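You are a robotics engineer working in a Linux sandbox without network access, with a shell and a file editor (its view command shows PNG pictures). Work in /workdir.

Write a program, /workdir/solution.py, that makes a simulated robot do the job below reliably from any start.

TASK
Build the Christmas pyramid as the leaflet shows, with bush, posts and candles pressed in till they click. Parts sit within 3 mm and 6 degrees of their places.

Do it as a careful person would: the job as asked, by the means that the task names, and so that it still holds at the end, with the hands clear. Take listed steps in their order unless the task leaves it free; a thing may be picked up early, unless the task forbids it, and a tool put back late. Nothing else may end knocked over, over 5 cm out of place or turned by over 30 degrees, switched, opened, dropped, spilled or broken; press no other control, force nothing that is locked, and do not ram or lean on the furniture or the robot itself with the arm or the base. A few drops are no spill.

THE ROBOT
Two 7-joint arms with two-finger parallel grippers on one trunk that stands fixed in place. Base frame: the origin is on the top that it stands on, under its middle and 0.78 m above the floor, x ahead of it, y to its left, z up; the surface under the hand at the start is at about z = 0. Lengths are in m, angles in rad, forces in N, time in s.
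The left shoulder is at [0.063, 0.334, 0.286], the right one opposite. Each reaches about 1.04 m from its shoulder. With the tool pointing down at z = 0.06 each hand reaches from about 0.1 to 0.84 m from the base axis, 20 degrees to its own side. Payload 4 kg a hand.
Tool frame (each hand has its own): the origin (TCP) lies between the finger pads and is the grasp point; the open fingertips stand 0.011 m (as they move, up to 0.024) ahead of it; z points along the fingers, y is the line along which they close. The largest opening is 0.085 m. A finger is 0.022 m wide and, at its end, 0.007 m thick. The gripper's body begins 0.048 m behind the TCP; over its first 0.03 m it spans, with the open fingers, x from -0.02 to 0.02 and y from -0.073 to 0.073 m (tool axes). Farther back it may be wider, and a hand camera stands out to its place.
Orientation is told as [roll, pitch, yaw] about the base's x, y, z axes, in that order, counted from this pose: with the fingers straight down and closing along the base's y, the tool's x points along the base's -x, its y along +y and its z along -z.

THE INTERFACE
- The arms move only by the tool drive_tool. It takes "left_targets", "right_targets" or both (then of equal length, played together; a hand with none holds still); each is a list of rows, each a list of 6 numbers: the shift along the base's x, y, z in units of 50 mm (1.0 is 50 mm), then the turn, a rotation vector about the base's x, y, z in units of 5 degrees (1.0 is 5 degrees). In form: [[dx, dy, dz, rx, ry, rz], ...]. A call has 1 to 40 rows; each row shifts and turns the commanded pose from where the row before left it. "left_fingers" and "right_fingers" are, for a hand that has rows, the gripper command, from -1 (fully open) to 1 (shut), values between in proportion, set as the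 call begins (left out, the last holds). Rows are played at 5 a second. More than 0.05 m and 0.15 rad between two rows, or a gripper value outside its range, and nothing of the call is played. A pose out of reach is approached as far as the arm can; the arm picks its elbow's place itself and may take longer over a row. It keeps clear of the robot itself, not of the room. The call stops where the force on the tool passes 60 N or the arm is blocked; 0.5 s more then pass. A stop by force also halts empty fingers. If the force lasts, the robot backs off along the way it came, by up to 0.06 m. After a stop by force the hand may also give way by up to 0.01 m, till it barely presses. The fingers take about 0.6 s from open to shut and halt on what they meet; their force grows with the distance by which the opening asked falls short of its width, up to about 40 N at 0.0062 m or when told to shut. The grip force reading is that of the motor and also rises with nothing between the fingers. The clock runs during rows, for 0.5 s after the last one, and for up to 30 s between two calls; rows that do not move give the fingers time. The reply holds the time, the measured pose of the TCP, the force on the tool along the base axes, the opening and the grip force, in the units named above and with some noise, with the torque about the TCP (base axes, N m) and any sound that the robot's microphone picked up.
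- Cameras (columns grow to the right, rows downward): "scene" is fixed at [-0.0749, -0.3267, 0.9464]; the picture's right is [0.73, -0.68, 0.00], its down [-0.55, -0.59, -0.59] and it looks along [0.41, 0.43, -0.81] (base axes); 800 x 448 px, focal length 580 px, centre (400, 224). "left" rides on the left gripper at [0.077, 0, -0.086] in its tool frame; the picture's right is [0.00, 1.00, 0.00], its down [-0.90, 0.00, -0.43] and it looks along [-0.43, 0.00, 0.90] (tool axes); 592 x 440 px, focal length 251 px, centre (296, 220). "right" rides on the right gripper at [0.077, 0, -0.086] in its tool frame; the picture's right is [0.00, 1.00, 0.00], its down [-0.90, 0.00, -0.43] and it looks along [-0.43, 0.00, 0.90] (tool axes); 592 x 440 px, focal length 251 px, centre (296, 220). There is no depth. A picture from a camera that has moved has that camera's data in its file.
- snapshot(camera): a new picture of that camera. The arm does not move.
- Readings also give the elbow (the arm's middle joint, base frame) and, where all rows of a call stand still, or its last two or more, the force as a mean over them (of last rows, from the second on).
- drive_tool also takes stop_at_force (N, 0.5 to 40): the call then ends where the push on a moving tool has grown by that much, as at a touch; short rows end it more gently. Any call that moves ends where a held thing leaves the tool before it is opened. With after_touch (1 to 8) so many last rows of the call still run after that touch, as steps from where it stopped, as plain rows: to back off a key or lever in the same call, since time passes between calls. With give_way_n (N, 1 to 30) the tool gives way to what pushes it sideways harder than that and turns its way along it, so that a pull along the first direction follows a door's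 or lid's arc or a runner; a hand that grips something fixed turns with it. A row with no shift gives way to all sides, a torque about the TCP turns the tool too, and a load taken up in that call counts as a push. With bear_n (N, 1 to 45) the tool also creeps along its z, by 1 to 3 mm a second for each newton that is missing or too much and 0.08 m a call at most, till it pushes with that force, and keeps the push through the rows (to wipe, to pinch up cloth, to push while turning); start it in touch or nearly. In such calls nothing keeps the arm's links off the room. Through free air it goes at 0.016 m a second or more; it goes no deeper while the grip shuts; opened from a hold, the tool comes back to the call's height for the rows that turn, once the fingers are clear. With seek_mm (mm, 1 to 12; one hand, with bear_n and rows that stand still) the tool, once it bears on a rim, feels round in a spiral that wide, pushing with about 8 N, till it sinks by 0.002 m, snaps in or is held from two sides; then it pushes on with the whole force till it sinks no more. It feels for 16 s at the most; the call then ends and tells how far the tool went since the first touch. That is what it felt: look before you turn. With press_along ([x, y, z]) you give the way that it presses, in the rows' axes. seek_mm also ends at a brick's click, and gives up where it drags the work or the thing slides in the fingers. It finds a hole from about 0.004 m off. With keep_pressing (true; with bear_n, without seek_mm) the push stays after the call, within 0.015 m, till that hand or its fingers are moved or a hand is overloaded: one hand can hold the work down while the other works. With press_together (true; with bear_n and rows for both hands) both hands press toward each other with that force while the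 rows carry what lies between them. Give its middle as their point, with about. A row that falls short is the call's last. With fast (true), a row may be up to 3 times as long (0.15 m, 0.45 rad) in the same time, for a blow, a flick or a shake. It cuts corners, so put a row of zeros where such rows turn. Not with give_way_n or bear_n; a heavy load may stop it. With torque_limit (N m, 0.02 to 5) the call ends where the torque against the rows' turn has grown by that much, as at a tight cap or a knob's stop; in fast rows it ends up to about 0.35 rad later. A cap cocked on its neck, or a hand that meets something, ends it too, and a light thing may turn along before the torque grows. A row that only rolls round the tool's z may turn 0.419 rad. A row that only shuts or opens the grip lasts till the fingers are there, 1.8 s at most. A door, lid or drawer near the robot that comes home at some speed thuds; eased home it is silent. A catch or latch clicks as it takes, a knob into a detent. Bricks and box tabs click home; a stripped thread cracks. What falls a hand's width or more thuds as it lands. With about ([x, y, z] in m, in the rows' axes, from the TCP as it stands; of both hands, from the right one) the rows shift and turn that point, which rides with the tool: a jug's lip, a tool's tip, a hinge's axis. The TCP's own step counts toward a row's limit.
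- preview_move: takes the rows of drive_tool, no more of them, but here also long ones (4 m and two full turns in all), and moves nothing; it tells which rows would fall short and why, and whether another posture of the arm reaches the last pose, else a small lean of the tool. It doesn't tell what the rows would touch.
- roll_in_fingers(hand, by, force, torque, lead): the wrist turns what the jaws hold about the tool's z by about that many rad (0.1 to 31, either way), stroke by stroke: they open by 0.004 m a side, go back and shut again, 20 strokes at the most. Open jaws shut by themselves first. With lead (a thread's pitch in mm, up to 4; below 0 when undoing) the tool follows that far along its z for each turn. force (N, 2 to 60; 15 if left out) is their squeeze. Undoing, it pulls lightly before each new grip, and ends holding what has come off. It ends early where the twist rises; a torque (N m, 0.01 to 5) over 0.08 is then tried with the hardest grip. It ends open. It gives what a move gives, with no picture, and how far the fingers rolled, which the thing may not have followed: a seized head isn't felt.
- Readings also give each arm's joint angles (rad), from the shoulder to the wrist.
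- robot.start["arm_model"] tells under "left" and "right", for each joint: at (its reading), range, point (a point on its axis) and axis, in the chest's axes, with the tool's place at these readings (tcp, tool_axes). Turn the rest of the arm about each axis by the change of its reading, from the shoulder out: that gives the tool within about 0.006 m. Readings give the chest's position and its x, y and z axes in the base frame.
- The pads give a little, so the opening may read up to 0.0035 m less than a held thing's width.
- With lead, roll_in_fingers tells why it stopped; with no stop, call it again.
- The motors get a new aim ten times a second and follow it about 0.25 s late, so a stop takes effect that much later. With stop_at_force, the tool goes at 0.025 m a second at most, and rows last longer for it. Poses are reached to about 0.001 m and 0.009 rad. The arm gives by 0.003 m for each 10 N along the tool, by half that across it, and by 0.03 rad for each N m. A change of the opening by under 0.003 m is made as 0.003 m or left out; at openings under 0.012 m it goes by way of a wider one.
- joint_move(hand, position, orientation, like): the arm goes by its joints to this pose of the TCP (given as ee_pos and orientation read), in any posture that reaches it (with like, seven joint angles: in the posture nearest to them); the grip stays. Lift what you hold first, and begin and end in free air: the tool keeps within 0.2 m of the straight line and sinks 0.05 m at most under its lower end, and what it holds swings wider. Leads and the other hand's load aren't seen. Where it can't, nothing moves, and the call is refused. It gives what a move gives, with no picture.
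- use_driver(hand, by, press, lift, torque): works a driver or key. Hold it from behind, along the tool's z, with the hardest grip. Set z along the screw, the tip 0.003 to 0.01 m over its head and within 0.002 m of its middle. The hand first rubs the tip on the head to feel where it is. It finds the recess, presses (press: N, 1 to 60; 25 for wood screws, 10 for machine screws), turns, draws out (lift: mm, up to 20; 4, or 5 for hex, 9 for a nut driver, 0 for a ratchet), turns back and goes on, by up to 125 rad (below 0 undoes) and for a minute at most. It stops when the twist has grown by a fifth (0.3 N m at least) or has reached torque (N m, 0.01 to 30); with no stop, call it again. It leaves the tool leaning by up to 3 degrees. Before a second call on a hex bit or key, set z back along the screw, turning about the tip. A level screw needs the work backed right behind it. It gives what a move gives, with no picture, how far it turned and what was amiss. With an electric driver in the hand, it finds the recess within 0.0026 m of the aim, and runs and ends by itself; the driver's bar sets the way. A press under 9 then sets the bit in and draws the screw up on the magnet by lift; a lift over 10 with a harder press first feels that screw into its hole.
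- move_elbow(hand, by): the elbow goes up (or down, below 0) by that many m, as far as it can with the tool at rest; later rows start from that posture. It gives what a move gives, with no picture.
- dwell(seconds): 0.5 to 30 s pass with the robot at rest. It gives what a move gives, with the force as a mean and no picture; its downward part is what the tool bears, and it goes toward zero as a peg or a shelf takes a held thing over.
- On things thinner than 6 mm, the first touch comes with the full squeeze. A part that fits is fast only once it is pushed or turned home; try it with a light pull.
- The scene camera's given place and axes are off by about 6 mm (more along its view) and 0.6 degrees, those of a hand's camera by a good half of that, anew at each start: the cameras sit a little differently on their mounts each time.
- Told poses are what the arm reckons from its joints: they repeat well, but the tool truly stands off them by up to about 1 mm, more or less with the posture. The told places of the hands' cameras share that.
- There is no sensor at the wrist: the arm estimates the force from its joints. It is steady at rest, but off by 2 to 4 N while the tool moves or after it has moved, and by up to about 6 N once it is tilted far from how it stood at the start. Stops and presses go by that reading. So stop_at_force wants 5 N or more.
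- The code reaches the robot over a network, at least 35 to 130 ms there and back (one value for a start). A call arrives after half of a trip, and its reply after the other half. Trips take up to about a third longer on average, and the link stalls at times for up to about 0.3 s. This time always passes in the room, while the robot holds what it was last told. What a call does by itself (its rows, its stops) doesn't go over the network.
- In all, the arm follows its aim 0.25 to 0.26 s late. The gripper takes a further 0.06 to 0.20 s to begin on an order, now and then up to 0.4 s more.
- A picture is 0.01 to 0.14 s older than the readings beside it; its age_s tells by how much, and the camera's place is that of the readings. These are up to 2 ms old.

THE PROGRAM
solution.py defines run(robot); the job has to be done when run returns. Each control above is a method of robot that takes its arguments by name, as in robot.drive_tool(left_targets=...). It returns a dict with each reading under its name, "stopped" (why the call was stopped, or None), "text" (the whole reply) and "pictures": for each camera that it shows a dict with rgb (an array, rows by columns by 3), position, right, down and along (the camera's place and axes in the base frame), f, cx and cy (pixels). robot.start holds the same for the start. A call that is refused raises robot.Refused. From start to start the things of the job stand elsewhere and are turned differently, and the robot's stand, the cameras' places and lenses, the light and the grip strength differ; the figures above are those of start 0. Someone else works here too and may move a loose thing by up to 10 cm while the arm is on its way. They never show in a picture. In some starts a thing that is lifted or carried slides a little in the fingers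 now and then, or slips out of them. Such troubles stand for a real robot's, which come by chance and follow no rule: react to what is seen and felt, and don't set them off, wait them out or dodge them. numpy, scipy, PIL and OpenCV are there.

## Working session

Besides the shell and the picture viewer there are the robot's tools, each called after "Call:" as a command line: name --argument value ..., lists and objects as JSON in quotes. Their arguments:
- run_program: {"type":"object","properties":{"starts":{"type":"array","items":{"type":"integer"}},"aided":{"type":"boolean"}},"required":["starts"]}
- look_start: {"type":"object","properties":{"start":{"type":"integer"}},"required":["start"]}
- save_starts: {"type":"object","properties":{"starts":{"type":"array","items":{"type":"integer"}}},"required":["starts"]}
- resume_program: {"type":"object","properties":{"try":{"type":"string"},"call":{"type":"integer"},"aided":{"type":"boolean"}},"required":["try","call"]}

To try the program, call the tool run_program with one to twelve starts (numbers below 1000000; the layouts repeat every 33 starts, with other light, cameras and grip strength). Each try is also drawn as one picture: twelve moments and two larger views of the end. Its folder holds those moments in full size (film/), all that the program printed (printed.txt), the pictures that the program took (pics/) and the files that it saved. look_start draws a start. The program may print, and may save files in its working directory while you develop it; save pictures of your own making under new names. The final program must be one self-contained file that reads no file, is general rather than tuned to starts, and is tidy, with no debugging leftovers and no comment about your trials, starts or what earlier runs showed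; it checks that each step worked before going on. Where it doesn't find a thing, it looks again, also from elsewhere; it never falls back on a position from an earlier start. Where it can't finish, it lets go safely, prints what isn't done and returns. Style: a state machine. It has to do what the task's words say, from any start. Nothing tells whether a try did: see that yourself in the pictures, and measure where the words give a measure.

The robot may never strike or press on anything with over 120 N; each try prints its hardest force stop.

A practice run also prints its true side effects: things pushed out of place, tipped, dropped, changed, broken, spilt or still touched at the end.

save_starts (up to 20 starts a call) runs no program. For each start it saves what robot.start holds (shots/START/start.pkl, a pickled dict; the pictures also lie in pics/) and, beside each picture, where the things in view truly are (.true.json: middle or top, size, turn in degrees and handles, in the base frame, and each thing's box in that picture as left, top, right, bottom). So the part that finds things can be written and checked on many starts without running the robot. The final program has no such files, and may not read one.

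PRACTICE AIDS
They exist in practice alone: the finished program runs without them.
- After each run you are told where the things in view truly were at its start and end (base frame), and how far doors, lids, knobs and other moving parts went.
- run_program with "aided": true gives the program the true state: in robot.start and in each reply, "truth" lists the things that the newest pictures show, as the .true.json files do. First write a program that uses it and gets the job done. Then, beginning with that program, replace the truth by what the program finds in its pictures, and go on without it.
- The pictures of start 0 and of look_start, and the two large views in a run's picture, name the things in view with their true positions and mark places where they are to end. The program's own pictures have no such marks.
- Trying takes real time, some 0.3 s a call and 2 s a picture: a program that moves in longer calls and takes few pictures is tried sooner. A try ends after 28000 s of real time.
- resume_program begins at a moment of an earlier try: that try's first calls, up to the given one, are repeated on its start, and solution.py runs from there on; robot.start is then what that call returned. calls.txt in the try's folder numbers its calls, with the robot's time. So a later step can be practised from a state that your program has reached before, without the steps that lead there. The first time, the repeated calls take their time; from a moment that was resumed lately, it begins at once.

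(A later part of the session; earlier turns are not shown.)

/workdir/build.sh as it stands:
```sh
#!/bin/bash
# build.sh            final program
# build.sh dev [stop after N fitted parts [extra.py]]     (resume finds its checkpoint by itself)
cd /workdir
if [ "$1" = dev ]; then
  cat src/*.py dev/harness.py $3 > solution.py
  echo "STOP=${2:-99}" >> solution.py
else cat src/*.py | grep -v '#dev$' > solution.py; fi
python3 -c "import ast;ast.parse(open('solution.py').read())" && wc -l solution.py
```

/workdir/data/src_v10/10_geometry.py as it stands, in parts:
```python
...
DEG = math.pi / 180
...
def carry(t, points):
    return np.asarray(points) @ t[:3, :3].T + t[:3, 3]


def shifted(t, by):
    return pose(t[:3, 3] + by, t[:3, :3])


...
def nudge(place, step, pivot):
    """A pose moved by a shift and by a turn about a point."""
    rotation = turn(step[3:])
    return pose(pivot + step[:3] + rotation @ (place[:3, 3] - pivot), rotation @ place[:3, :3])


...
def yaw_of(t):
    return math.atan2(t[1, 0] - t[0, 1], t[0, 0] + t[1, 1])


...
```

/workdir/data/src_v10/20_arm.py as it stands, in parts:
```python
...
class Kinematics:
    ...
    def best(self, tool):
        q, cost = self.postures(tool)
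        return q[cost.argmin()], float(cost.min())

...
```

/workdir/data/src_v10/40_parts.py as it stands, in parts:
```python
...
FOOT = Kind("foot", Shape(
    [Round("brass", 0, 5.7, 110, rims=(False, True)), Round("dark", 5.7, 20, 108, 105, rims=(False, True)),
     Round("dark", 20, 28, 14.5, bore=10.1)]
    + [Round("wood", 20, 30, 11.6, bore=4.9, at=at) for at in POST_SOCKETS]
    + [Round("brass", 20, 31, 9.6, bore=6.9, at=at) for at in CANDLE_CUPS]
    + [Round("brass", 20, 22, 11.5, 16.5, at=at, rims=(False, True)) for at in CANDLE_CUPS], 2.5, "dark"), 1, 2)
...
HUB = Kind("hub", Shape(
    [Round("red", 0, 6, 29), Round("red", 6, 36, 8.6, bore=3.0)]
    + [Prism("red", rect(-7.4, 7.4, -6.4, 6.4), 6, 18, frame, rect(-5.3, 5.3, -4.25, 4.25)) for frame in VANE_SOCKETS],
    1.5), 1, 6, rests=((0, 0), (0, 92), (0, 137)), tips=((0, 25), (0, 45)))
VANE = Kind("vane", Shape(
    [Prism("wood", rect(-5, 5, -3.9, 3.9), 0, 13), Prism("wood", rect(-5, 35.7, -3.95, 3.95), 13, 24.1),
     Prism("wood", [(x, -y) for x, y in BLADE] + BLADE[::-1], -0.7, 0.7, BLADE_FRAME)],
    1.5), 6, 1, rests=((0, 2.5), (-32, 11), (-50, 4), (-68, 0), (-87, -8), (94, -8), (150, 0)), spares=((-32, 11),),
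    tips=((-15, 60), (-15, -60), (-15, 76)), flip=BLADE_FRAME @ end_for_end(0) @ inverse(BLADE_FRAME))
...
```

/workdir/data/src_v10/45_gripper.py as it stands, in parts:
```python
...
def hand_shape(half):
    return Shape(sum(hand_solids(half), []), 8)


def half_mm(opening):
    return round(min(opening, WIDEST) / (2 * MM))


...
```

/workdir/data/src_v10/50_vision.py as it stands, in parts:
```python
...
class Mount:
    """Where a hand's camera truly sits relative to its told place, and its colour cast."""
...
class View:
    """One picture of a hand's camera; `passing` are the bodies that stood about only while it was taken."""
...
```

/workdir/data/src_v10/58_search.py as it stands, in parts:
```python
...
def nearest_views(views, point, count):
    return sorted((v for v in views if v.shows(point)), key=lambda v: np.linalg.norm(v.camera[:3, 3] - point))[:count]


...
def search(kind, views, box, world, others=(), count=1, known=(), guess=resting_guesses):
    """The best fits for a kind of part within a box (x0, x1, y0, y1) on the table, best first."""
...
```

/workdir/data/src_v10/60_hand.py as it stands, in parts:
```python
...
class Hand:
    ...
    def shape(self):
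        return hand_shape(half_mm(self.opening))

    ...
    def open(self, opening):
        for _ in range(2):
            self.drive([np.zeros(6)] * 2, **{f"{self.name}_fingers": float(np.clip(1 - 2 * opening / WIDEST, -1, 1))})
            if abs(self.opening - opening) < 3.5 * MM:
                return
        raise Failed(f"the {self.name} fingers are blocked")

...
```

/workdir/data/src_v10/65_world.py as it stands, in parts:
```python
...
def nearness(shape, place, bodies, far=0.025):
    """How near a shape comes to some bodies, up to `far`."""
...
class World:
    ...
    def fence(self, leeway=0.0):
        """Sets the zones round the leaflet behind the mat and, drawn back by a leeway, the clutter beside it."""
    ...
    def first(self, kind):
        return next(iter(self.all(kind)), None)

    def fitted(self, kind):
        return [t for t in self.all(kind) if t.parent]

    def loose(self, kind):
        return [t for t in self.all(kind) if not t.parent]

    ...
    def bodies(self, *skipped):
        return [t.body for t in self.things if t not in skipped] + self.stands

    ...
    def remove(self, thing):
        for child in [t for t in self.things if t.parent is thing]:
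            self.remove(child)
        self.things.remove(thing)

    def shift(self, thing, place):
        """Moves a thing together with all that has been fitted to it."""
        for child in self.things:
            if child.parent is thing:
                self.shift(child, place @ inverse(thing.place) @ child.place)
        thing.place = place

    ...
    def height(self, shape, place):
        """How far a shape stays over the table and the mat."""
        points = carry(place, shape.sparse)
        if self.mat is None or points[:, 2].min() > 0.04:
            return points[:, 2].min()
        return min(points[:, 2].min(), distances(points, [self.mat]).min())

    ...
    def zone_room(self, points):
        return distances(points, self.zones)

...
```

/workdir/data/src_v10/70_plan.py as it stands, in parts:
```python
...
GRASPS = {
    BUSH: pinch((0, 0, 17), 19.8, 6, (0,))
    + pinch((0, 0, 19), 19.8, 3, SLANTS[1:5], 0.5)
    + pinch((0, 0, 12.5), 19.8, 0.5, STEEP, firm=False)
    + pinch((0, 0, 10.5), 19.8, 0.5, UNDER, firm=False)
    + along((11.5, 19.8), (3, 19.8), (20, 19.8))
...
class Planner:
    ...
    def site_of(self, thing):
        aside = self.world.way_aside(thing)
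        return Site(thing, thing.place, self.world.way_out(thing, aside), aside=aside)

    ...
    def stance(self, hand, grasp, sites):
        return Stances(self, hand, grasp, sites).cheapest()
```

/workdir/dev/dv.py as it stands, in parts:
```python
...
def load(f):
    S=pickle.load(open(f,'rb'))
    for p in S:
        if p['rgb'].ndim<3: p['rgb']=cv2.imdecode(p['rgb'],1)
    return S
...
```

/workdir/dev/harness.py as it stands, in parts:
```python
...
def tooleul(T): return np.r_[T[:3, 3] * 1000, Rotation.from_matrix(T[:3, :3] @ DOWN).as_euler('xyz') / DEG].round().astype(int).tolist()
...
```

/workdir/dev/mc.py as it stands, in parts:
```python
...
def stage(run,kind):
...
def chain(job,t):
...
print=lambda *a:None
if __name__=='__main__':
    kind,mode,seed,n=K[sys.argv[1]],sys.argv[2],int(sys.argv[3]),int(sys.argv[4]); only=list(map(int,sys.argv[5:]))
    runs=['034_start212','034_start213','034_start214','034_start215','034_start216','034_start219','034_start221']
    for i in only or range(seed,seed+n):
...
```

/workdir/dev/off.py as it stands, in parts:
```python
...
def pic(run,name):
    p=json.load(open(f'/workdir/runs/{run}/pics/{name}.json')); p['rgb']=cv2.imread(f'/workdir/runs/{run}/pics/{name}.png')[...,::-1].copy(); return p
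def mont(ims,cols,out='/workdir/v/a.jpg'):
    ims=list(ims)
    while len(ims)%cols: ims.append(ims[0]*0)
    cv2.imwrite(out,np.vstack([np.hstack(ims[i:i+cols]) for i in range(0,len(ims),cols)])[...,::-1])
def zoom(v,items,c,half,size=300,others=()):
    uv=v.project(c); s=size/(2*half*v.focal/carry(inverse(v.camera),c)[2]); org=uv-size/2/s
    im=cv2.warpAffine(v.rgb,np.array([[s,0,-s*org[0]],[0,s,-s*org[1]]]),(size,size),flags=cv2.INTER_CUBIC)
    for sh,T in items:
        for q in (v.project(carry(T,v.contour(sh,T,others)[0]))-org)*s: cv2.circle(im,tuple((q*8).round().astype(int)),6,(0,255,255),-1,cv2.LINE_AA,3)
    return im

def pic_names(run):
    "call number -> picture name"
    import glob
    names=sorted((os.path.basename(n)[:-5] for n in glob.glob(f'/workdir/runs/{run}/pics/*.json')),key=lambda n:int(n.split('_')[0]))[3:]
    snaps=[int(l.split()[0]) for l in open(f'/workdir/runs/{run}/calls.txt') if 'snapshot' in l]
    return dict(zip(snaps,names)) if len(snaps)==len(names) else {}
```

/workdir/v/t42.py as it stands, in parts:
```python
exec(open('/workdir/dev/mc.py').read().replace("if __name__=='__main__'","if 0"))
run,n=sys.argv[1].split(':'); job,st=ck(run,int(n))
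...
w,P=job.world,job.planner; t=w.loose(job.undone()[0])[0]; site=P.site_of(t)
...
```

Call:
run_program --starts '[400,401,402,403,404,405,406,407,408,409,410,411]'

```text
start 400: the program ran to its end; ended at 1290 s after 781 calls; force stops 0; side effects: none; picture: runs/036_start400/film.png
truly, at the start (base frame, m): pyramid foot middle [0.36, -0.08, 0.025], turned -90.0 degrees; steel spindle middle [0.47, -0.33, 0.097], turned -90.0 degrees; turned spruce middle [0.372, -0.218, 0.038], turned 11.0 degrees; turned spruce middle [0.377, -0.29, 0.038], turned -165.0 degrees; turned spruce middle [0.493, -0.429, 0.038], turned 133.0 degrees; cross beam middle [0.18, -0.086, 0.015], turned 91.0 degrees; red hub middle [0.455, 0.07, 0.027], turned -90.0 degrees; wooden vane middle [0.339, 0.369, 0.007], turned 74.0 degrees; wooden vane middle [0.253, 0.216, 0.022], turned -90.0 degrees; wooden vane middle [0.253, 0.15, 0.022], turned -90.0 degrees; wooden vane middle [0.175, 0.299, 0.012], turned -60.0 degrees; wooden vane middle [0.413, 0.216, 0.022], turned -90.0 degrees; wooden vane middle [0.413, 0.15, 0.022], turned -90.0 degrees; brass bush middle [0.259, 0.097, 0.021], turned -136.0 degrees; turned post middle [0.47, -0.21, 0.083], turned -90.0 degrees; turned post middle [0.47, -0.27, 0.083], turned -90.0 degrees
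truly, at the end (base frame, m): pyramid foot middle [0.36, -0.08, 0.025], turned -90.0 degrees; steel spindle middle [0.36, -0.08, 0.12], turned -80.0 degrees; white turntable middle [0.361, -0.08, 0.071], turned 30.0 degrees; turned spruce middle [0.378, -0.11, 0.092], turned -156.0 degrees; turned spruce middle [0.325, -0.08, 0.092], turned 2.0 degrees; turned spruce middle [0.378, -0.049, 0.092], turned 147.0 degrees; cross beam middle [0.36, -0.08, 0.167], turned 90.0 degrees; red hub middle [0.36, -0.08, 0.202], turned -91.0 degrees; wooden vane middle [0.292, -0.079, 0.201], turned 89.0 degrees; wooden vane middle [0.394, -0.139, 0.201], turned -151.0 degrees; wooden vane middle [0.327, -0.02, 0.201], turned 29.0 degrees; wooden vane middle [0.428, -0.081, 0.202], turned -91.0 degrees; wooden vane middle [0.325, -0.138, 0.201], turned 149.0 degrees; wooden vane middle [0.395, -0.021, 0.202], turned -31.0 degrees; turned post middle [0.36, -0.012, 0.103], turned -29.0 degrees; turned post middle [0.36, -0.148, 0.103], turned -30.0 degrees
the pyramid is built

start 401: the program ran to its end; ended at 1252 s after 786 calls; force stops 0; side effects: none; picture: runs/036_start401/film.png
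truly, at the start (base frame, m): pyramid foot middle [0.36, 0.12, 0.025], turned -90.0 degrees; steel spindle middle [0.47, -0.13, 0.097], turned -90.0 degrees; white turntable middle [0.195, -0.115, 0.023], turned -35.0 degrees; turned spruce middle [0.402, -0.032, 0.038], turned -90.0 degrees; turned spruce middle [0.402, -0.084, 0.038], turned -90.0 degrees; turned spruce middle [0.554, -0.193, 0.011], turned 83.0 degrees; cross beam middle [0.19, 0.22, 0.015], turned -90.0 degrees; red hub middle [0.455, 0.27, 0.027], turned -90.0 degrees; wooden vane middle [0.253, 0.416, 0.022], turned -90.0 degrees; wooden vane middle [0.253, 0.35, 0.022], turned -90.0 degrees; wooden vane middle [0.517, 0.424, 0.01], turned 9.0 degrees; wooden vane middle [0.413, 0.416, 0.022], turned -90.0 degrees; wooden vane middle [0.413, 0.35, 0.022], turned -90.0 degrees; brass bush middle [0.294, 0.268, 0.021], turned 139.0 degrees; turned post middle [0.47, -0.01, 0.083], turned -90.0 degrees; turned post middle [0.47, -0.07, 0.083], turned -90.0 degrees
truly, at the end (base frame, m): pyramid foot middle [0.361, 0.121, 0.025], turned -90.0 degrees; white turntable middle [0.36, 0.121, 0.071], turned 30.0 degrees; turned spruce middle [0.325, 0.121, 0.092], turned -90.0 degrees; turned spruce middle [0.378, 0.089, 0.092], turned 117.0 degrees; cross beam middle [0.361, 0.12, 0.167], turned -90.0 degrees; red hub middle [0.36, 0.12, 0.202], turned 152.0 degrees; wooden vane middle [0.325, 0.178, 0.201], turned 32.0 degrees; wooden vane middle [0.392, 0.18, 0.202], turned -28.0 degrees; wooden vane middle [0.396, 0.062, 0.201], turned -148.0 degrees; wooden vane middle [0.428, 0.122, 0.201], turned -88.0 degrees; wooden vane middle [0.328, 0.061, 0.201], turned 152.0 degrees; wooden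 vane middle [0.292, 0.118, 0.201], turned 92.0 degrees; turned post middle [0.361, 0.189, 0.103], turned -71.0 degrees; turned post middle [0.361, 0.053, 0.103], turned -49.0 degrees; pyramid candle middle [0.291, 0.175, 0.065], turned -63.0 degrees; pyramid candle middle [0.291, 0.066, 0.065], turned -39.0 degrees
the pyramid is built

start 402: the program ran to its end; ended at 1507 s after 877 calls; force stops 0; side effects: none; picture: runs/036_start402/film.png
truly, at the start (base frame, m): pyramid foot middle [0.36, -0.08, 0.025], turned -90.0 degrees; steel spindle middle [0.47, -0.33, 0.097], turned -90.0 degrees; white turntable middle [0.518, -0.421, 0.021], turned 81.0 degrees; turned spruce middle [0.402, -0.232, 0.038], turned -90.0 degrees; turned spruce middle [0.402, -0.284, 0.038], turned -90.0 degrees; turned spruce middle [0.264, -0.527, 0.011], turned -151.0 degrees; cross beam middle [0.114, -0.1, 0.006], turned -93.0 degrees; red hub middle [0.455, 0.07, 0.027], turned -90.0 degrees; wooden vane middle [0.176, 0.394, 0.007], turned 76.0 degrees; wooden vane middle [0.253, 0.216, 0.022], turned -90.0 degrees; wooden vane middle [0.253, 0.15, 0.022], turned -90.0 degrees; wooden vane middle [0.309, 0.368, 0.007], turned 65.0 degrees; wooden vane middle [0.413, 0.216, 0.022], turned -90.0 degrees; wooden vane middle [0.413, 0.15, 0.022], turned -90.0 degrees; brass bush middle [0.287, 0.101, 0.021], turned 44.0 degrees; turned post middle [0.47, -0.21, 0.083], turned -90.0 degrees
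truly, at the end (base frame, m): pyramid foot middle [0.36, -0.08, 0.025], turned -90.0 degrees; white turntable middle [0.361, -0.08, 0.071], turned 31.0 degrees; turned spruce middle [0.38, -0.11, 0.092], turned 61.0 degrees; turned spruce middle [0.378, -0.048, 0.092], turned 46.0 degrees; turned spruce middle [0.325, -0.08, 0.092], turned -139.0 degrees; cross beam middle [0.36, -0.079, 0.167], turned -90.0 degrees; red hub middle [0.36, -0.08, 0.202], turned -90.0 degrees; wooden vane middle [0.292, -0.08, 0.201], turned 90.0 degrees; wooden vane middle [0.326, -0.021, 0.201], turned 30.0 degrees; wooden vane middle [0.395, -0.139, 0.201], turned -150.0 degrees; wooden vane middle [0.428, -0.08, 0.201], turned -90.0 degrees; wooden vane middle [0.326, -0.139, 0.201], turned 150.0 degrees; wooden vane middle [0.394, -0.021, 0.201], turned -30.0 degrees; turned post middle [0.36, -0.012, 0.103], turned -98.0 degrees; turned post middle [0.36, -0.148, 0.103], turned -42.0 degrees; pyramid candle middle [0.291, -0.025, 0.065], turned 55.0 degrees
insert: the post has slid in the fingers
align: the vane slipped out
the pyramid is built

start 403: the program ran to its end; ended at 1209 s after 745 calls; force stops 0; side effects: none; picture: runs/036_start403/film.png
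truly, at the start (base frame, m): pyramid foot middle [0.36, -0.08, 0.025], turned -90.0 degrees; steel spindle middle [0.47, -0.33, 0.097], turned -90.0 degrees; white turntable middle [0.442, -0.423, 0.023], turned -90.0 degrees; turned spruce middle [0.402, -0.232, 0.038], turned -90.0 degrees; turned spruce middle [0.421, -0.289, 0.038], turned -91.0 degrees; turned spruce middle [0.22, -0.415, 0.038], turned -128.0 degrees; cross beam middle [0.166, -0.065, 0.015], turned 52.0 degrees; red hub middle [0.455, 0.07, 0.027], turned -90.0 degrees; wooden vane middle [0.253, 0.282, 0.022], turned -90.0 degrees; wooden vane middle [0.253, 0.216, 0.022], turned -90.0 degrees; wooden vane middle [0.253, 0.15, 0.022], turned -90.0 degrees; wooden vane middle [0.413, 0.282, 0.022], turned -90.0 degrees; wooden vane middle [0.252, 0.392, 0.007], turned 48.0 degrees; wooden vane middle [0.413, 0.15, 0.022], turned -90.0 degrees; brass bush middle [0.266, 0.102, 0.021], turned -168.0 degrees; turned post middle [0.47, -0.21, 0.083], turned -90.0 degrees
truly, at the end (base frame, m): pyramid foot middle [0.361, -0.08, 0.025], turned -90.0 degrees; steel spindle middle [0.361, -0.08, 0.12], turned -20.0 degrees; white turntable middle [0.361, -0.079, 0.071], turned -90.0 degrees; turned spruce middle [0.325, -0.08, 0.092], turned -92.0 degrees; turned spruce middle [0.379, -0.111, 0.092], turned -74.0 degrees; cross beam middle [0.361, -0.08, 0.167], turned 90.0 degrees; red hub middle [0.361, -0.08, 0.202], turned -92.0 degrees; wooden vane middle [0.325, -0.137, 0.202], turned 148.0 degrees; wooden vane middle [0.329, -0.02, 0.201], turned 28.0 degrees; wooden vane middle [0.293, -0.077, 0.201], turned 88.0 degrees; wooden vane middle [0.393, -0.14, 0.202], turned -152.0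 degrees; wooden vane middle [0.397, -0.022, 0.201], turned -32.0 degrees; wooden vane middle [0.429, -0.082, 0.201], turned -92.0 degrees; turned post middle [0.361, -0.148, 0.103], turned -63.0 degrees; turned post middle [0.361, -0.012, 0.103], turned -50.0 degrees; pyramid candle middle [0.43, -0.025, 0.065], turned -74.0 degrees
the pyramid is built

start 404: the program ran to its end; ended at 1348 s after 812 calls; force stops 0; side effects: none; picture: runs/036_start404/film.png
truly, at the start (base frame, m): pyramid foot middle [0.36, 0.12, 0.025], turned -90.0 degrees; steel spindle middle [0.47, -0.13, 0.097], turned -90.0 degrees; white turntable middle [0.206, -0.156, 0.023], turned 85.0 degrees; turned spruce middle [0.402, -0.032, 0.038], turned -90.0 degrees; turned spruce middle [0.402, -0.084, 0.038], turned -90.0 degrees; turned spruce middle [0.528, -0.208, 0.029], turned -104.0 degrees; red hub middle [0.455, 0.27, 0.027], turned -90.0 degrees; wooden vane middle [0.253, 0.482, 0.022], turned -90.0 degrees; wooden vane middle [0.253, 0.416, 0.022], turned -90.0 degrees; wooden vane middle [0.253, 0.35, 0.022], turned -90.0 degrees; wooden vane middle [0.413, 0.482, 0.022], turned -90.0 degrees; wooden vane middle [0.417, 0.592, 0.007], turned 47.0 degrees; wooden vane middle [0.491, 0.393, 0.012], turned 59.0 degrees; brass bush middle [0.263, 0.301, 0.021], turned 17.0 degrees; turned post middle [0.47, -0.01, 0.083], turned -90.0 degrees; turned post middle [0.47, -0.07, 0.083], turned -90.0 degrees
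truly, at the end (base frame, m): pyramid foot middle [0.36, 0.12, 0.025], turned -90.0 degrees; steel spindle middle [0.36, 0.12, 0.12], turned -90.0 degrees; white turntable middle [0.36, 0.12, 0.071], turned -92.0 degrees; turned spruce middle [0.325, 0.121, 0.092], turned -93.0 degrees; turned spruce middle [0.378, 0.088, 0.092], turned -3.0 degrees; turned spruce middle [0.38, 0.15, 0.092], turned -153.0 degrees; cross beam middle [0.361, 0.12, 0.167], turned -90.0 degrees; red hub middle [0.361, 0.12, 0.202], turned -90.0 degrees; wooden vane middle [0.326, 0.061, 0.201], turned 150.0 degrees; wooden vane middle [0.293, 0.12, 0.202], turned 90.0 degrees; wooden vane middle [0.429, 0.12, 0.2], turned -90.0 degrees; wooden vane middle [0.395, 0.179, 0.201], turned -30.0 degrees; wooden vane middle [0.394, 0.061, 0.201], turned -150.0 degrees; wooden vane middle [0.327, 0.179, 0.202], turned 30.0 degrees; turned post middle [0.36, 0.188, 0.103], turned -76.0 degrees; turned post middle [0.36, 0.052, 0.103], turned -109.0 degrees
grasp: the bush slipped out
insert: the candle does not go in
the pyramid is built

start 405: the program ran to its end; ended at 1179 s after 753 calls; force stops 0; side effects: none; picture: runs/036_start405/film.png
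truly, at the start (base frame, m): pyramid foot middle [0.36, -0.08, 0.025], turned -90.0 degrees; steel spindle middle [0.47, -0.33, 0.097], turned -90.0 degrees; white turntable middle [0.442, -0.423, 0.023], turned -90.0 degrees; turned spruce middle [0.402, -0.232, 0.038], turned -90.0 degrees; turned spruce middle [0.402, -0.284, 0.038], turned -90.0 degrees; turned spruce middle [0.198, -0.331, 0.038], turned -178.0 degrees; cross beam middle [0.169, -0.03, 0.015], turned -126.0 degrees; red hub middle [0.455, 0.07, 0.027], turned -90.0 degrees; wooden vane middle [0.253, 0.282, 0.022], turned -90.0 degrees; wooden vane middle [0.253, 0.216, 0.022], turned -90.0 degrees; wooden vane middle [0.253, 0.15, 0.022], turned -90.0 degrees; wooden vane middle [0.377, 0.315, 0.011], turned -138.0 degrees; wooden vane middle [0.204, 0.385, 0.007], turned 110.0 degrees; wooden vane middle [0.413, 0.15, 0.022], turned -90.0 degrees; brass bush middle [0.325, 0.065, 0.021], turned -88.0 degrees; turned post middle [0.47, -0.21, 0.083], turned -90.0 degrees
truly, at the end (base frame, m): pyramid foot middle [0.361, -0.08, 0.025], turned -90.0 degrees; steel spindle middle [0.361, -0.08, 0.12], turned -75.0 degrees; white turntable middle [0.361, -0.079, 0.071], turned -90.0 degrees; turned spruce middle [0.325, -0.079, 0.092], turned -59.0 degrees; turned spruce middle [0.379, -0.111, 0.092], turned -74.0 degrees; turned spruce middle [0.379, -0.048, 0.092], turned -133.0 degrees; cross beam middle [0.36, -0.08, 0.167], turned 90.0 degrees; red hub middle [0.361, -0.079, 0.202], turned -92.0 degrees; wooden vane middle [0.293, -0.077, 0.202], turned 88.0 degrees; wooden vane middle [0.329, -0.019, 0.201], turned 28.0 degrees; wooden vane middle [0.392, -0.14, 0.201], turned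 -152.0 degrees; wooden vane middle [0.324, -0.137, 0.202], turned 148.0 degrees; wooden vane middle [0.429, -0.082, 0.201], turned -92.0 degrees; wooden vane middle [0.397, -0.022, 0.2], turned -32.0 degrees; turned post middle [0.361, -0.012, 0.103], turned -86.0 degrees; turned post middle [0.361, -0.148, 0.103], turned -30.0 degrees
the pyramid is built

start 406: the program ran to its end; ended at 1252 s after 787 calls; force stops 0; side effects: none; picture: runs/036_start406/film.png
truly, at the start (base frame, m): pyramid foot middle [0.36, 0.12, 0.025], turned -90.0 degrees; steel spindle middle [0.47, -0.13, 0.097], turned -90.0 degrees; white turntable middle [0.249, -0.119, 0.023], turned 76.0 degrees; turned spruce middle [0.402, -0.032, 0.038], turned -90.0 degrees; turned spruce middle [0.402, -0.084, 0.038], turned -90.0 degrees; turned spruce middle [0.402, -0.136, 0.038], turned -90.0 degrees; cross beam middle [0.151, 0.208, 0.014], turned 25.0 degrees; red hub middle [0.455, 0.27, 0.027], turned -90.0 degrees; wooden vane middle [0.253, 0.416, 0.022], turned -90.0 degrees; wooden vane middle [0.253, 0.35, 0.022], turned -90.0 degrees; wooden vane middle [0.365, 0.58, 0.007], turned -2.0 degrees; wooden vane middle [0.413, 0.416, 0.022], turned -90.0 degrees; wooden vane middle [0.413, 0.35, 0.022], turned -90.0 degrees; brass bush middle [0.309, 0.26, 0.021], turned -23.0 degrees; turned post middle [0.47, -0.01, 0.083], turned -90.0 degrees; turned post middle [0.47, -0.07, 0.083], turned -90.0 degrees
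truly, at the end (base frame, m): pyramid foot middle [0.36, 0.12, 0.025], turned -90.0 degrees; steel spindle middle [0.36, 0.12, 0.12], turned -30.0 degrees; white turntable middle [0.36, 0.12, 0.071], turned 148.0 degrees; turned spruce middle [0.379, 0.151, 0.092], turned -137.0 degrees; turned spruce middle [0.377, 0.089, 0.092], turned 118.0 degrees; turned spruce middle [0.324, 0.122, 0.092], turned 118.0 degrees; cross beam middle [0.36, 0.12, 0.167], turned -90.0 degrees; red hub middle [0.36, 0.12, 0.202], turned 149.0 degrees; wooden vane middle [0.428, 0.118, 0.201], turned -92.0 degrees; wooden vane middle [0.393, 0.06, 0.2], turned -151.0 degrees; wooden vane middle [0.325, 0.062, 0.201], turned 148.0 degrees; wooden vane middle [0.292, 0.122, 0.201], turned 89.0 degrees; wooden vane middle [0.328, 0.18, 0.202], turned 29.0 degrees; wooden vane middle [0.396, 0.178, 0.202], turned -31.0 degrees; turned post middle [0.36, 0.188, 0.103], turned -70.0 degrees; turned post middle [0.36, 0.052, 0.103], turned -46.0 degrees
the pyramid is built

start 407: the program ran to its end; ended at 1284 s after 777 calls; force stops 0; side effects: none; picture: runs/036_start407/film.png
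truly, at the start (base frame, m): pyramid foot middle [0.36, -0.03, 0.025], turned -90.0 degrees; steel spindle middle [0.47, -0.28, 0.097], turned -90.0 degrees; white turntable middle [0.485, -0.388, 0.023], turned 5.0 degrees; turned spruce middle [0.38, -0.17, 0.038], turned 114.0 degrees; turned spruce middle [0.402, -0.234, 0.038], turned -90.0 degrees; turned spruce middle [0.196, -0.314, 0.038], turned 18.0 degrees; cross beam middle [0.147, -0.018, 0.013], turned -122.0 degrees; red hub middle [0.465, 0.134, 0.027], turned -4.0 degrees; wooden vane middle [0.212, 0.447, 0.007], turned 34.0 degrees; wooden vane middle [0.253, 0.266, 0.022], turned -90.0 degrees; wooden vane middle [0.253, 0.2, 0.022], turned -90.0 degrees; wooden vane middle [0.43, 0.387, 0.012], turned 170.0 degrees; wooden vane middle [0.413, 0.266, 0.022], turned -90.0 degrees; wooden vane middle [0.413, 0.2, 0.022], turned -90.0 degrees; brass bush middle [0.307, 0.144, 0.021], turned -134.0 degrees; turned post middle [0.47, -0.16, 0.083], turned -90.0 degrees
truly, at the end (base frame, m): pyramid foot middle [0.36, -0.029, 0.025], turned -90.0 degrees; steel spindle middle [0.36, -0.029, 0.12], turned -75.0 degrees; white turntable middle [0.361, -0.029, 0.071], turned 149.0 degrees; turned spruce middle [0.378, -0.061, 0.092], turned -67.0 degrees; turned spruce middle [0.379, 0.001, 0.092], turned -135.0 degrees; turned spruce middle [0.325, -0.029, 0.092], turned 170.0 degrees; cross beam middle [0.36, -0.029, 0.167], turned -90.0 degrees; red hub middle [0.36, -0.029, 0.202], turned -31.0 degrees; wooden vane middle [0.395, 0.029, 0.201], turned -31.0 degrees; wooden vane middle [0.428, -0.031, 0.202], turned -91.0 degrees; wooden vane middle [0.393, -0.089, 0.201], turned -151.0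 degrees; wooden vane middle [0.325, -0.087, 0.201], turned 149.0 degrees; wooden vane middle [0.292, -0.028, 0.201], turned 89.0 degrees; wooden vane middle [0.328, 0.03, 0.201], turned 29.0 degrees; turned post middle [0.36, 0.039, 0.103], turned -56.0 degrees; turned post middle [0.36, -0.097, 0.103], turned -74.0 degrees
the pyramid is built

start 408: the program ran to its end; ended at 1598 s after 800 calls; force stops 0; side effects: none; picture: runs/036_start408/film.png
truly, at the start (base frame, m): pyramid foot middle [0.36, -0.08, 0.025], turned -90.0 degrees; steel spindle middle [0.47, -0.33, 0.097], turned -90.0 degrees; white turntable middle [0.226, -0.413, 0.023], turned -100.0 degrees; turned spruce middle [0.402, -0.232, 0.038], turned -90.0 degrees; turned spruce middle [0.402, -0.284, 0.038], turned -90.0 degrees; turned spruce middle [0.429, -0.45, 0.038], turned -75.0 degrees; cross beam middle [0.156, -0.021, 0.015], turned -47.0 degrees; red hub middle [0.455, 0.07, 0.027], turned -90.0 degrees; wooden vane middle [0.236, 0.354, 0.007], turned 90.0 degrees; wooden vane middle [0.253, 0.216, 0.022], turned -90.0 degrees; wooden vane middle [0.253, 0.15, 0.022], turned -90.0 degrees; wooden vane middle [0.394, 0.309, 0.016], turned 113.0 degrees; wooden vane middle [0.413, 0.216, 0.022], turned -90.0 degrees; wooden vane middle [0.413, 0.15, 0.022], turned -90.0 degrees; brass bush middle [0.328, 0.061, 0.021], turned 121.0 degrees; turned post middle [0.47, -0.21, 0.083], turned -90.0 degrees
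truly, at the end (base frame, m): pyramid foot middle [0.36, -0.08, 0.025], turned -90.0 degrees; white turntable middle [0.36, -0.079, 0.071], turned 29.0 degrees; turned spruce middle [0.324, -0.079, 0.092], turned -65.0 degrees; turned spruce middle [0.377, -0.111, 0.092], turned -75.0 degrees; turned spruce middle [0.379, -0.048, 0.092], turned -43.0 degrees; cross beam middle [0.361, -0.08, 0.167], turned -90.0 degrees; red hub middle [0.36, -0.08, 0.202], turned -91.0 degrees; wooden vane middle [0.325, -0.139, 0.2], turned 149.0 degrees; wooden vane middle [0.292, -0.079, 0.201], turned 89.0 degrees; wooden vane middle [0.394, -0.139, 0.2], turned -151.0 degrees; wooden vane middle [0.465, 0.066, 0.019], turned -64.0 degrees; wooden vane middle [0.428, -0.081, 0.202], turned -91.0 degrees; wooden vane middle [0.327, -0.021, 0.202], turned 29.0 degrees; turned post middle [0.36, -0.012, 0.103], turned -75.0 degrees; turned post middle [0.36, -0.148, 0.103], turned -26.0 degrees; pyramid candle middle [0.43, -0.026, 0.065], turned -85.0 degrees
align: the vane slipped out
no way to take a vane to its place
no way to take a vane to its place
no way to take a vane to its place
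no way to take a vane to its place
no way to take a vane to its place
not done: vane

start 409: the program ran to its end; ended at 1284 s after 768 calls; force stops 0; side effects: none; picture: runs/036_start409/film.png
truly, at the start (base frame, m): pyramid foot middle [0.36, 0.12, 0.025], turned -90.0 degrees; steel spindle middle [0.47, -0.13, 0.097], turned -90.0 degrees; white turntable middle [0.442, -0.223, 0.023], turned -90.0 degrees; turned spruce middle [0.402, -0.032, 0.038], turned -90.0 degrees; turned spruce middle [0.402, -0.084, 0.038], turned -90.0 degrees; turned spruce middle [0.185, -0.138, 0.038], turned -142.0 degrees; cross beam middle [0.19, 0.22, 0.015], turned -90.0 degrees; red hub middle [0.455, 0.27, 0.027], turned -90.0 degrees; wooden vane middle [0.172, 0.578, 0.007], turned 82.0 degrees; wooden vane middle [0.253, 0.416, 0.022], turned -90.0 degrees; wooden vane middle [0.253, 0.35, 0.022], turned -90.0 degrees; wooden vane middle [0.314, 0.567, 0.007], turned 107.0 degrees; wooden vane middle [0.413, 0.416, 0.022], turned -90.0 degrees; wooden vane middle [0.502, 0.576, 0.007], turned 74.0 degrees; brass bush middle [0.314, 0.277, 0.021], turned 93.0 degrees; turned post middle [0.47, -0.01, 0.083], turned -90.0 degrees
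truly, at the end (base frame, m): pyramid foot middle [0.36, 0.12, 0.025], turned -90.0 degrees; steel spindle middle [0.36, 0.121, 0.12], turned -122.0 degrees; white turntable middle [0.36, 0.121, 0.071], turned 31.0 degrees; turned spruce middle [0.379, 0.09, 0.092], turned 31.0 degrees; turned spruce middle [0.325, 0.12, 0.092], turned -119.0 degrees; turned spruce middle [0.378, 0.152, 0.092], turned -110.0 degrees; cross beam middle [0.361, 0.121, 0.167], turned -90.0 degrees; red hub middle [0.36, 0.12, 0.202], turned 152.0 degrees; wooden vane middle [0.392, 0.18, 0.202], turned -28.0 degrees; wooden vane middle [0.292, 0.118, 0.2], turned 92.0 degrees; wooden vane middle [0.329, 0.06, 0.2], turned 152.0 degrees; wooden vane middle [0.396, 0.063, 0.201], turned -148.0 degrees; wooden vane middle [0.324, 0.178, 0.202], turned 32.0 degrees; wooden vane middle [0.428, 0.123, 0.202], turned -88.0 degrees; turned post middle [0.36, 0.188, 0.103], turned -84.0 degrees; turned post middle [0.36, 0.052, 0.103], turned -73.0 degrees
the pyramid is built

start 410: the program ran to its end; ended at 1401 s after 792 calls; force stops 0; side effects: none; picture: runs/036_start410/film.png
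truly, at the start (base frame, m): pyramid foot middle [0.36, 0.12, 0.025], turned -90.0 degrees; steel spindle middle [0.47, -0.13, 0.097], turned -90.0 degrees; white turntable middle [0.442, -0.223, 0.023], turned -90.0 degrees; turned spruce middle [0.382, -0.019, 0.038], turned -105.0 degrees; turned spruce middle [0.374, -0.074, 0.038], turned 140.0 degrees; turned spruce middle [0.269, -0.11, 0.038], turned -79.0 degrees; cross beam middle [0.166, 0.175, 0.015], turned 97.0 degrees; red hub middle [0.391, 0.275, 0.027], turned -95.0 degrees; wooden vane middle [0.185, 0.506, 0.015], turned -178.0 degrees; wooden vane middle [0.253, 0.416, 0.022], turned -90.0 degrees; wooden vane middle [0.253, 0.35, 0.022], turned -90.0 degrees; wooden vane middle [0.334, 0.561, 0.01], turned 134.0 degrees; wooden vane middle [0.413, 0.416, 0.022], turned -90.0 degrees; wooden vane middle [0.413, 0.35, 0.022], turned -90.0 degrees; brass bush middle [0.27, 0.275, 0.021], turned -90.0 degrees; turned post middle [0.47, -0.01, 0.083], turned -90.0 degrees
truly, at the end (base frame, m): pyramid foot middle [0.361, 0.12, 0.025], turned -90.0 degrees; steel spindle middle [0.361, 0.12, 0.12], turned -131.0 degrees; white turntable middle [0.361, 0.12, 0.071], turned 31.0 degrees; turned spruce middle [0.379, 0.09, 0.092], turned -179.0 degrees; turned spruce middle [0.378, 0.151, 0.092], turned -159.0 degrees; turned spruce middle [0.325, 0.119, 0.092], turned -107.0 degrees; cross beam middle [0.362, 0.119, 0.167], turned 90.0 degrees; red hub middle [0.361, 0.12, 0.202], turned -150.0 degrees; wooden vane middle [0.429, 0.12, 0.202], turned -90.0 degrees; wooden vane middle [0.395, 0.061, 0.201], turned -150.0 degrees; wooden vane middle [0.327, 0.179, 0.202], turned 30.0 degrees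; wooden vane middle [0.395, 0.178, 0.202], turned -30.0 degrees; wooden vane middle [0.293, 0.12, 0.201], turned 90.0 degrees; wooden vane middle [0.327, 0.061, 0.2], turned 150.0 degrees; turned post middle [0.361, 0.188, 0.103], turned -58.0 degrees; turned post middle [0.361, 0.052, 0.103], turned -140.0 degrees
align: the vane slipped out
the pyramid is built

start 411: the program ran to its end; ended at 1479 s after 862 calls; force stops 0; side effects: none; picture: runs/036_start411/film.png
truly, at the start (base frame, m): pyramid foot middle [0.36, -0.08, 0.025], turned -90.0 degrees; steel spindle middle [0.47, -0.33, 0.097], turned -90.0 degrees; white turntable middle [0.527, -0.421, 0.02], turned 3.0 degrees; turned spruce middle [0.375, -0.235, 0.038], turned -75.0 degrees; turned spruce middle [0.429, -0.239, 0.038], turned 93.0 degrees; turned spruce middle [0.2, -0.368, 0.038], turned -148.0 degrees; cross beam middle [0.162, -0.13, 0.015], turned -39.0 degrees; red hub middle [0.402, 0.079, 0.027], turned -101.0 degrees; wooden vane middle [0.365, 0.382, 0.007], turned -115.0 degrees; wooden vane middle [0.253, 0.216, 0.022], turned -90.0 degrees; wooden vane middle [0.253, 0.15, 0.022], turned -90.0 degrees; wooden vane middle [0.413, 0.216, 0.022], turned -90.0 degrees; wooden vane middle [0.413, 0.15, 0.022], turned -90.0 degrees; brass bush middle [0.343, 0.098, 0.021], turned 163.0 degrees; turned post middle [0.47, -0.21, 0.083], turned -90.0 degrees; turned post middle [0.47, -0.27, 0.083], turned -90.0 degrees
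truly, at the end (base frame, m): pyramid foot middle [0.36, -0.08, 0.025], turned -90.0 degrees; steel spindle middle [0.36, -0.08, 0.12], turned 59.0 degrees; white turntable middle [0.361, -0.08, 0.071], turned 30.0 degrees; turned spruce middle [0.379, -0.111, 0.092], turned -150.0 degrees; turned spruce middle [0.325, -0.079, 0.092], turned 104.0 degrees; turned spruce middle [0.379, -0.048, 0.092], turned -72.0 degrees; cross beam middle [0.36, -0.08, 0.167], turned -90.0 degrees; red hub middle [0.36, -0.08, 0.202], turned -90.0 degrees; wooden vane middle [0.292, -0.08, 0.201], turned 90.0 degrees; wooden vane middle [0.394, -0.139, 0.201], turned -150.0 degrees; wooden vane middle [0.326, -0.138, 0.201], turned 150.0 degrees; wooden vane middle [0.428, -0.08, 0.201], turned -90.0 degrees; wooden vane middle [0.327, -0.02, 0.201], turned 30.0 degrees; wooden vane middle [0.395, -0.021, 0.201], turned -30.0 degrees; turned post middle [0.36, -0.148, 0.103], turned -107.0 degrees; turned post middle [0.36, -0.012, 0.103], turned -84.0 degrees
align: the bush slipped out
the pyramid is built
```

View /workdir/runs/036_start408/film.png

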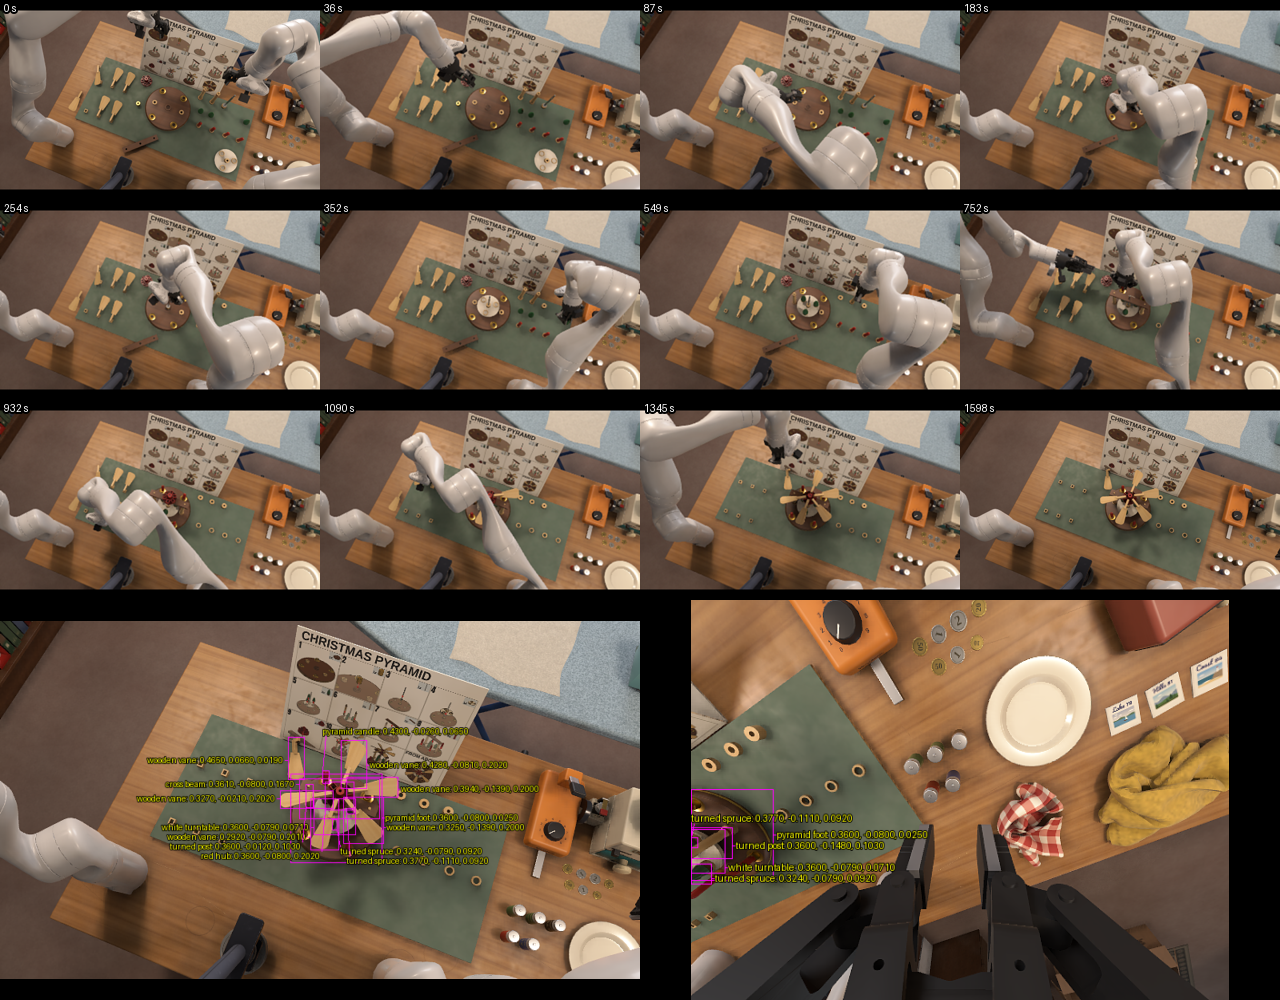

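```bash
cd /workdir; ls runs/036_start408 runs/036_start408/film; ls runs/036_start408/pics | sort -n | tail -12; cat v/t40.py
```

```text
runs/036_start408:
calls.txt
film
film.png
pics
printed.txt
solution.py

runs/036_start408/film:
00_0s.png
01_36s.png
02_87s.png
03_183s.png
04_254s.png
05_352s.png
06_549s.png
07_752s.png
08_932s.png
09_1090s.png
10_1345s.png
11_1598s.png
846_left.json
846_left.png
849_right.json
849_right.png
852_right.json
852_right.png
854_right.json
854_right.png
856_right.json
856_right.png
858_right.json
858_right.png
import sys; sys.path.insert(0,"/workdir")
from dev.off import *
run=sys.argv[1]; names=pic_names(run); ims=[]
for c in map(int,sys.argv[2:]):
    k=min(names,key=lambda n:abs(n-c)); im=pic(run,names[k])['rgb']; im=cv2.resize(im,(592,440)); cv2.putText(im,f'{k} {names[k]}',(5,20),0,.7,(255,255,0),2); ims.append(im)
mont(ims,2)
```

```bash
cd /workdir && ./build.sh dev >/dev/null && python3 v/t40.py 036_start408 792 794 796 798
```

```text
(no output)
```

View /workdir/v/a.jpg

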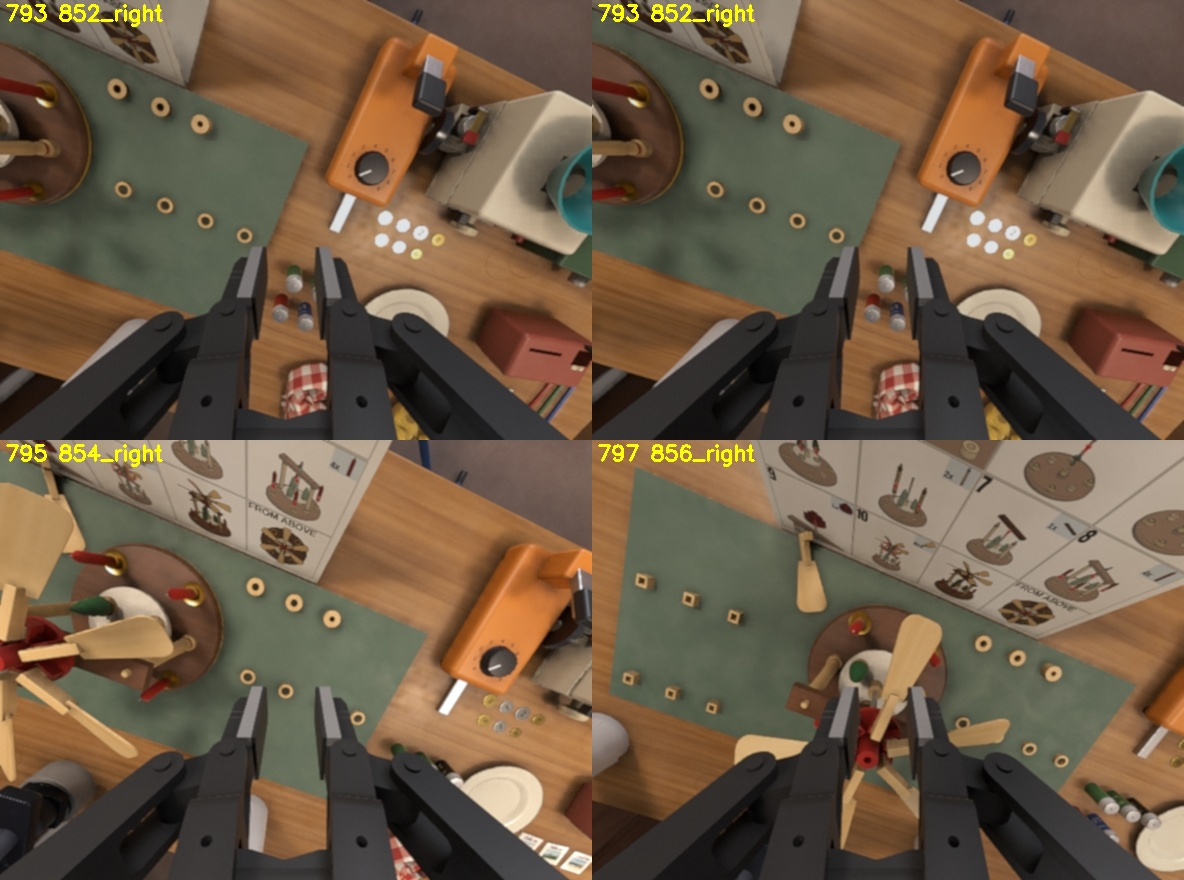

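```bash
cd /workdir && cat v/t42.py; cat > v/t49.py <<'E'
# rebuild 408's end state from a similar run and the try's pictures
exec(open('/workdir/dev/mc.py').read().replace("if __name__=='__main__'","if 0"))
import glob
for run in ['034_start212','034_start213','034_start214','034_start215','034_start216','034_start219','034_start221']:
    job=stage(run,VANE); w=job.world
    if abs(w.first(FOOT).place[1,3]+.08)<.01: break
builtins.print(run,[(t.seat,round(yaw_of(t.place)/DEG)) for t in w.fitted(VANE)],len(w.loose(VANE)))
R='036_start408'; names=pic_names(R); V=[View(pic(R,names[k]),Mount(),0.025) for k in sorted(names)[-16:]]
t=w.loose(VANE)[0]; w.remove(t)
f=search(VANE,V,(.4,.55,0,.15),w,w.bodies())[0]; builtins.print(f.score,eul(f.place))
pickle.dump((run,f.place),open('/workdir/data/case408.pkl','wb'))
c=carry(f.place,VANE.shape.middle); mont([zoom(v,[(VANE.shape,f.place)],c,.07) for v in nearest_views(V,c,4)],4)
E
python3 v/t49.py
```

```text
exec(open('/workdir/dev/mc.py').read().replace("if __name__=='__main__'","if 0"))
run,n=sys.argv[1].split(':'); job,st=ck(run,int(n))
if st.name=='FIND': job.on_find()
import pickle
w,P=job.world,job.planner; t=w.loose(job.undone()[0])[0]; site=P.site_of(t)
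builtins.print(eul(t.place),eul(w.first(FOOT).place),site.rise,site.aside)
h=job.hands[0]
for g in GRASPS[t.kind]:
    best=None
    for place in likenesses(t.kind,t.place):
        tool=place@g.tool
        if tool[2,2]>-.35: continue
        sh=hand_shape(half_mm(g.width+.006))
        r=(nearness(sh,tool,w.bodies(t)),w.height(sh,tool),w.robot_room(sh,tool,[]),min(x.arm.best(tool)[1] for x in job.hands),tool[2,2])
        if r[3]<8 and (best is None or min(r[:3])>min(best[:3])): best=r
    if best: builtins.print(tooleul(g.tool),g.width,np.round(np.array(best)*[1000,1000,1000,1,1],1))
034_start213 [(0, -64), (4, 176), (5, -124), (3, 116), (1, -3)] 1
0.4335810329404625 [ 514.38   75.35   24.43  139.08   -0.69 -155.32]
```

View /workdir/v/a.jpg

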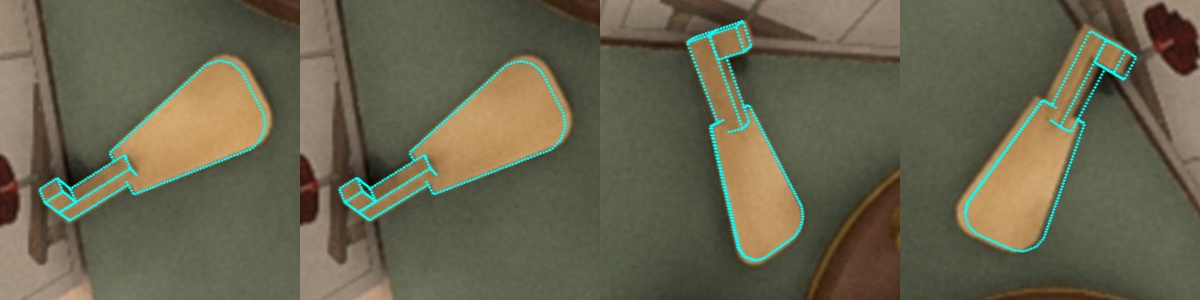

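```bash
cd /workdir && cat > v/t50.py <<'E'
exec(open('/workdir/dev/mc.py').read().replace("if __name__=='__main__'","if 0"))
run,place=pickle.load(open('/workdir/data/case408.pkl','rb')); job=stage(run,VANE); w,P=job.world,job.planner
t=w.loose(VANE)[0]; t.place=shifted(place,[-.002,0,0]); hub=w.first(HUB); w.shift(hub,nudge(hub.place,np.r_[0,0,0,0,0,4*DEG],hub.place[:3,3]))
w.fence(); site=P.site_of(t); builtins.print(site.rise,site.aside,'back',w.zones[0][1][:3,3],w.height(*t.body))
for g in GRASPS[t.kind]:
    tool=t.place@g.tool
    if tool[2,2]>-.35: continue
    sh=hand_shape(half_mm(g.width+.006))
    r=(nearness(sh,tool,w.bodies(t)),w.height(sh,tool),w.zone_room(carry(tool,sh.sparse)).min(),min(x.arm.best(tool)[1] for x in job.hands),tool[2,2])
    if min(r[:3])>-.004: builtins.print(tooleul(g.tool),g.width,np.round(np.array(r)*[1000,1000,1000,1,1],1),[bool(P.stance(h,g,[site])) for h in job.hands])
builtins.print(chain(job,t))
E
python3 v/t50.py
```

```text
0.025 [0. 0. 0.] back [ 0.51 -0.08  0.  ] -0.00526656813211409
['DEAD']
```

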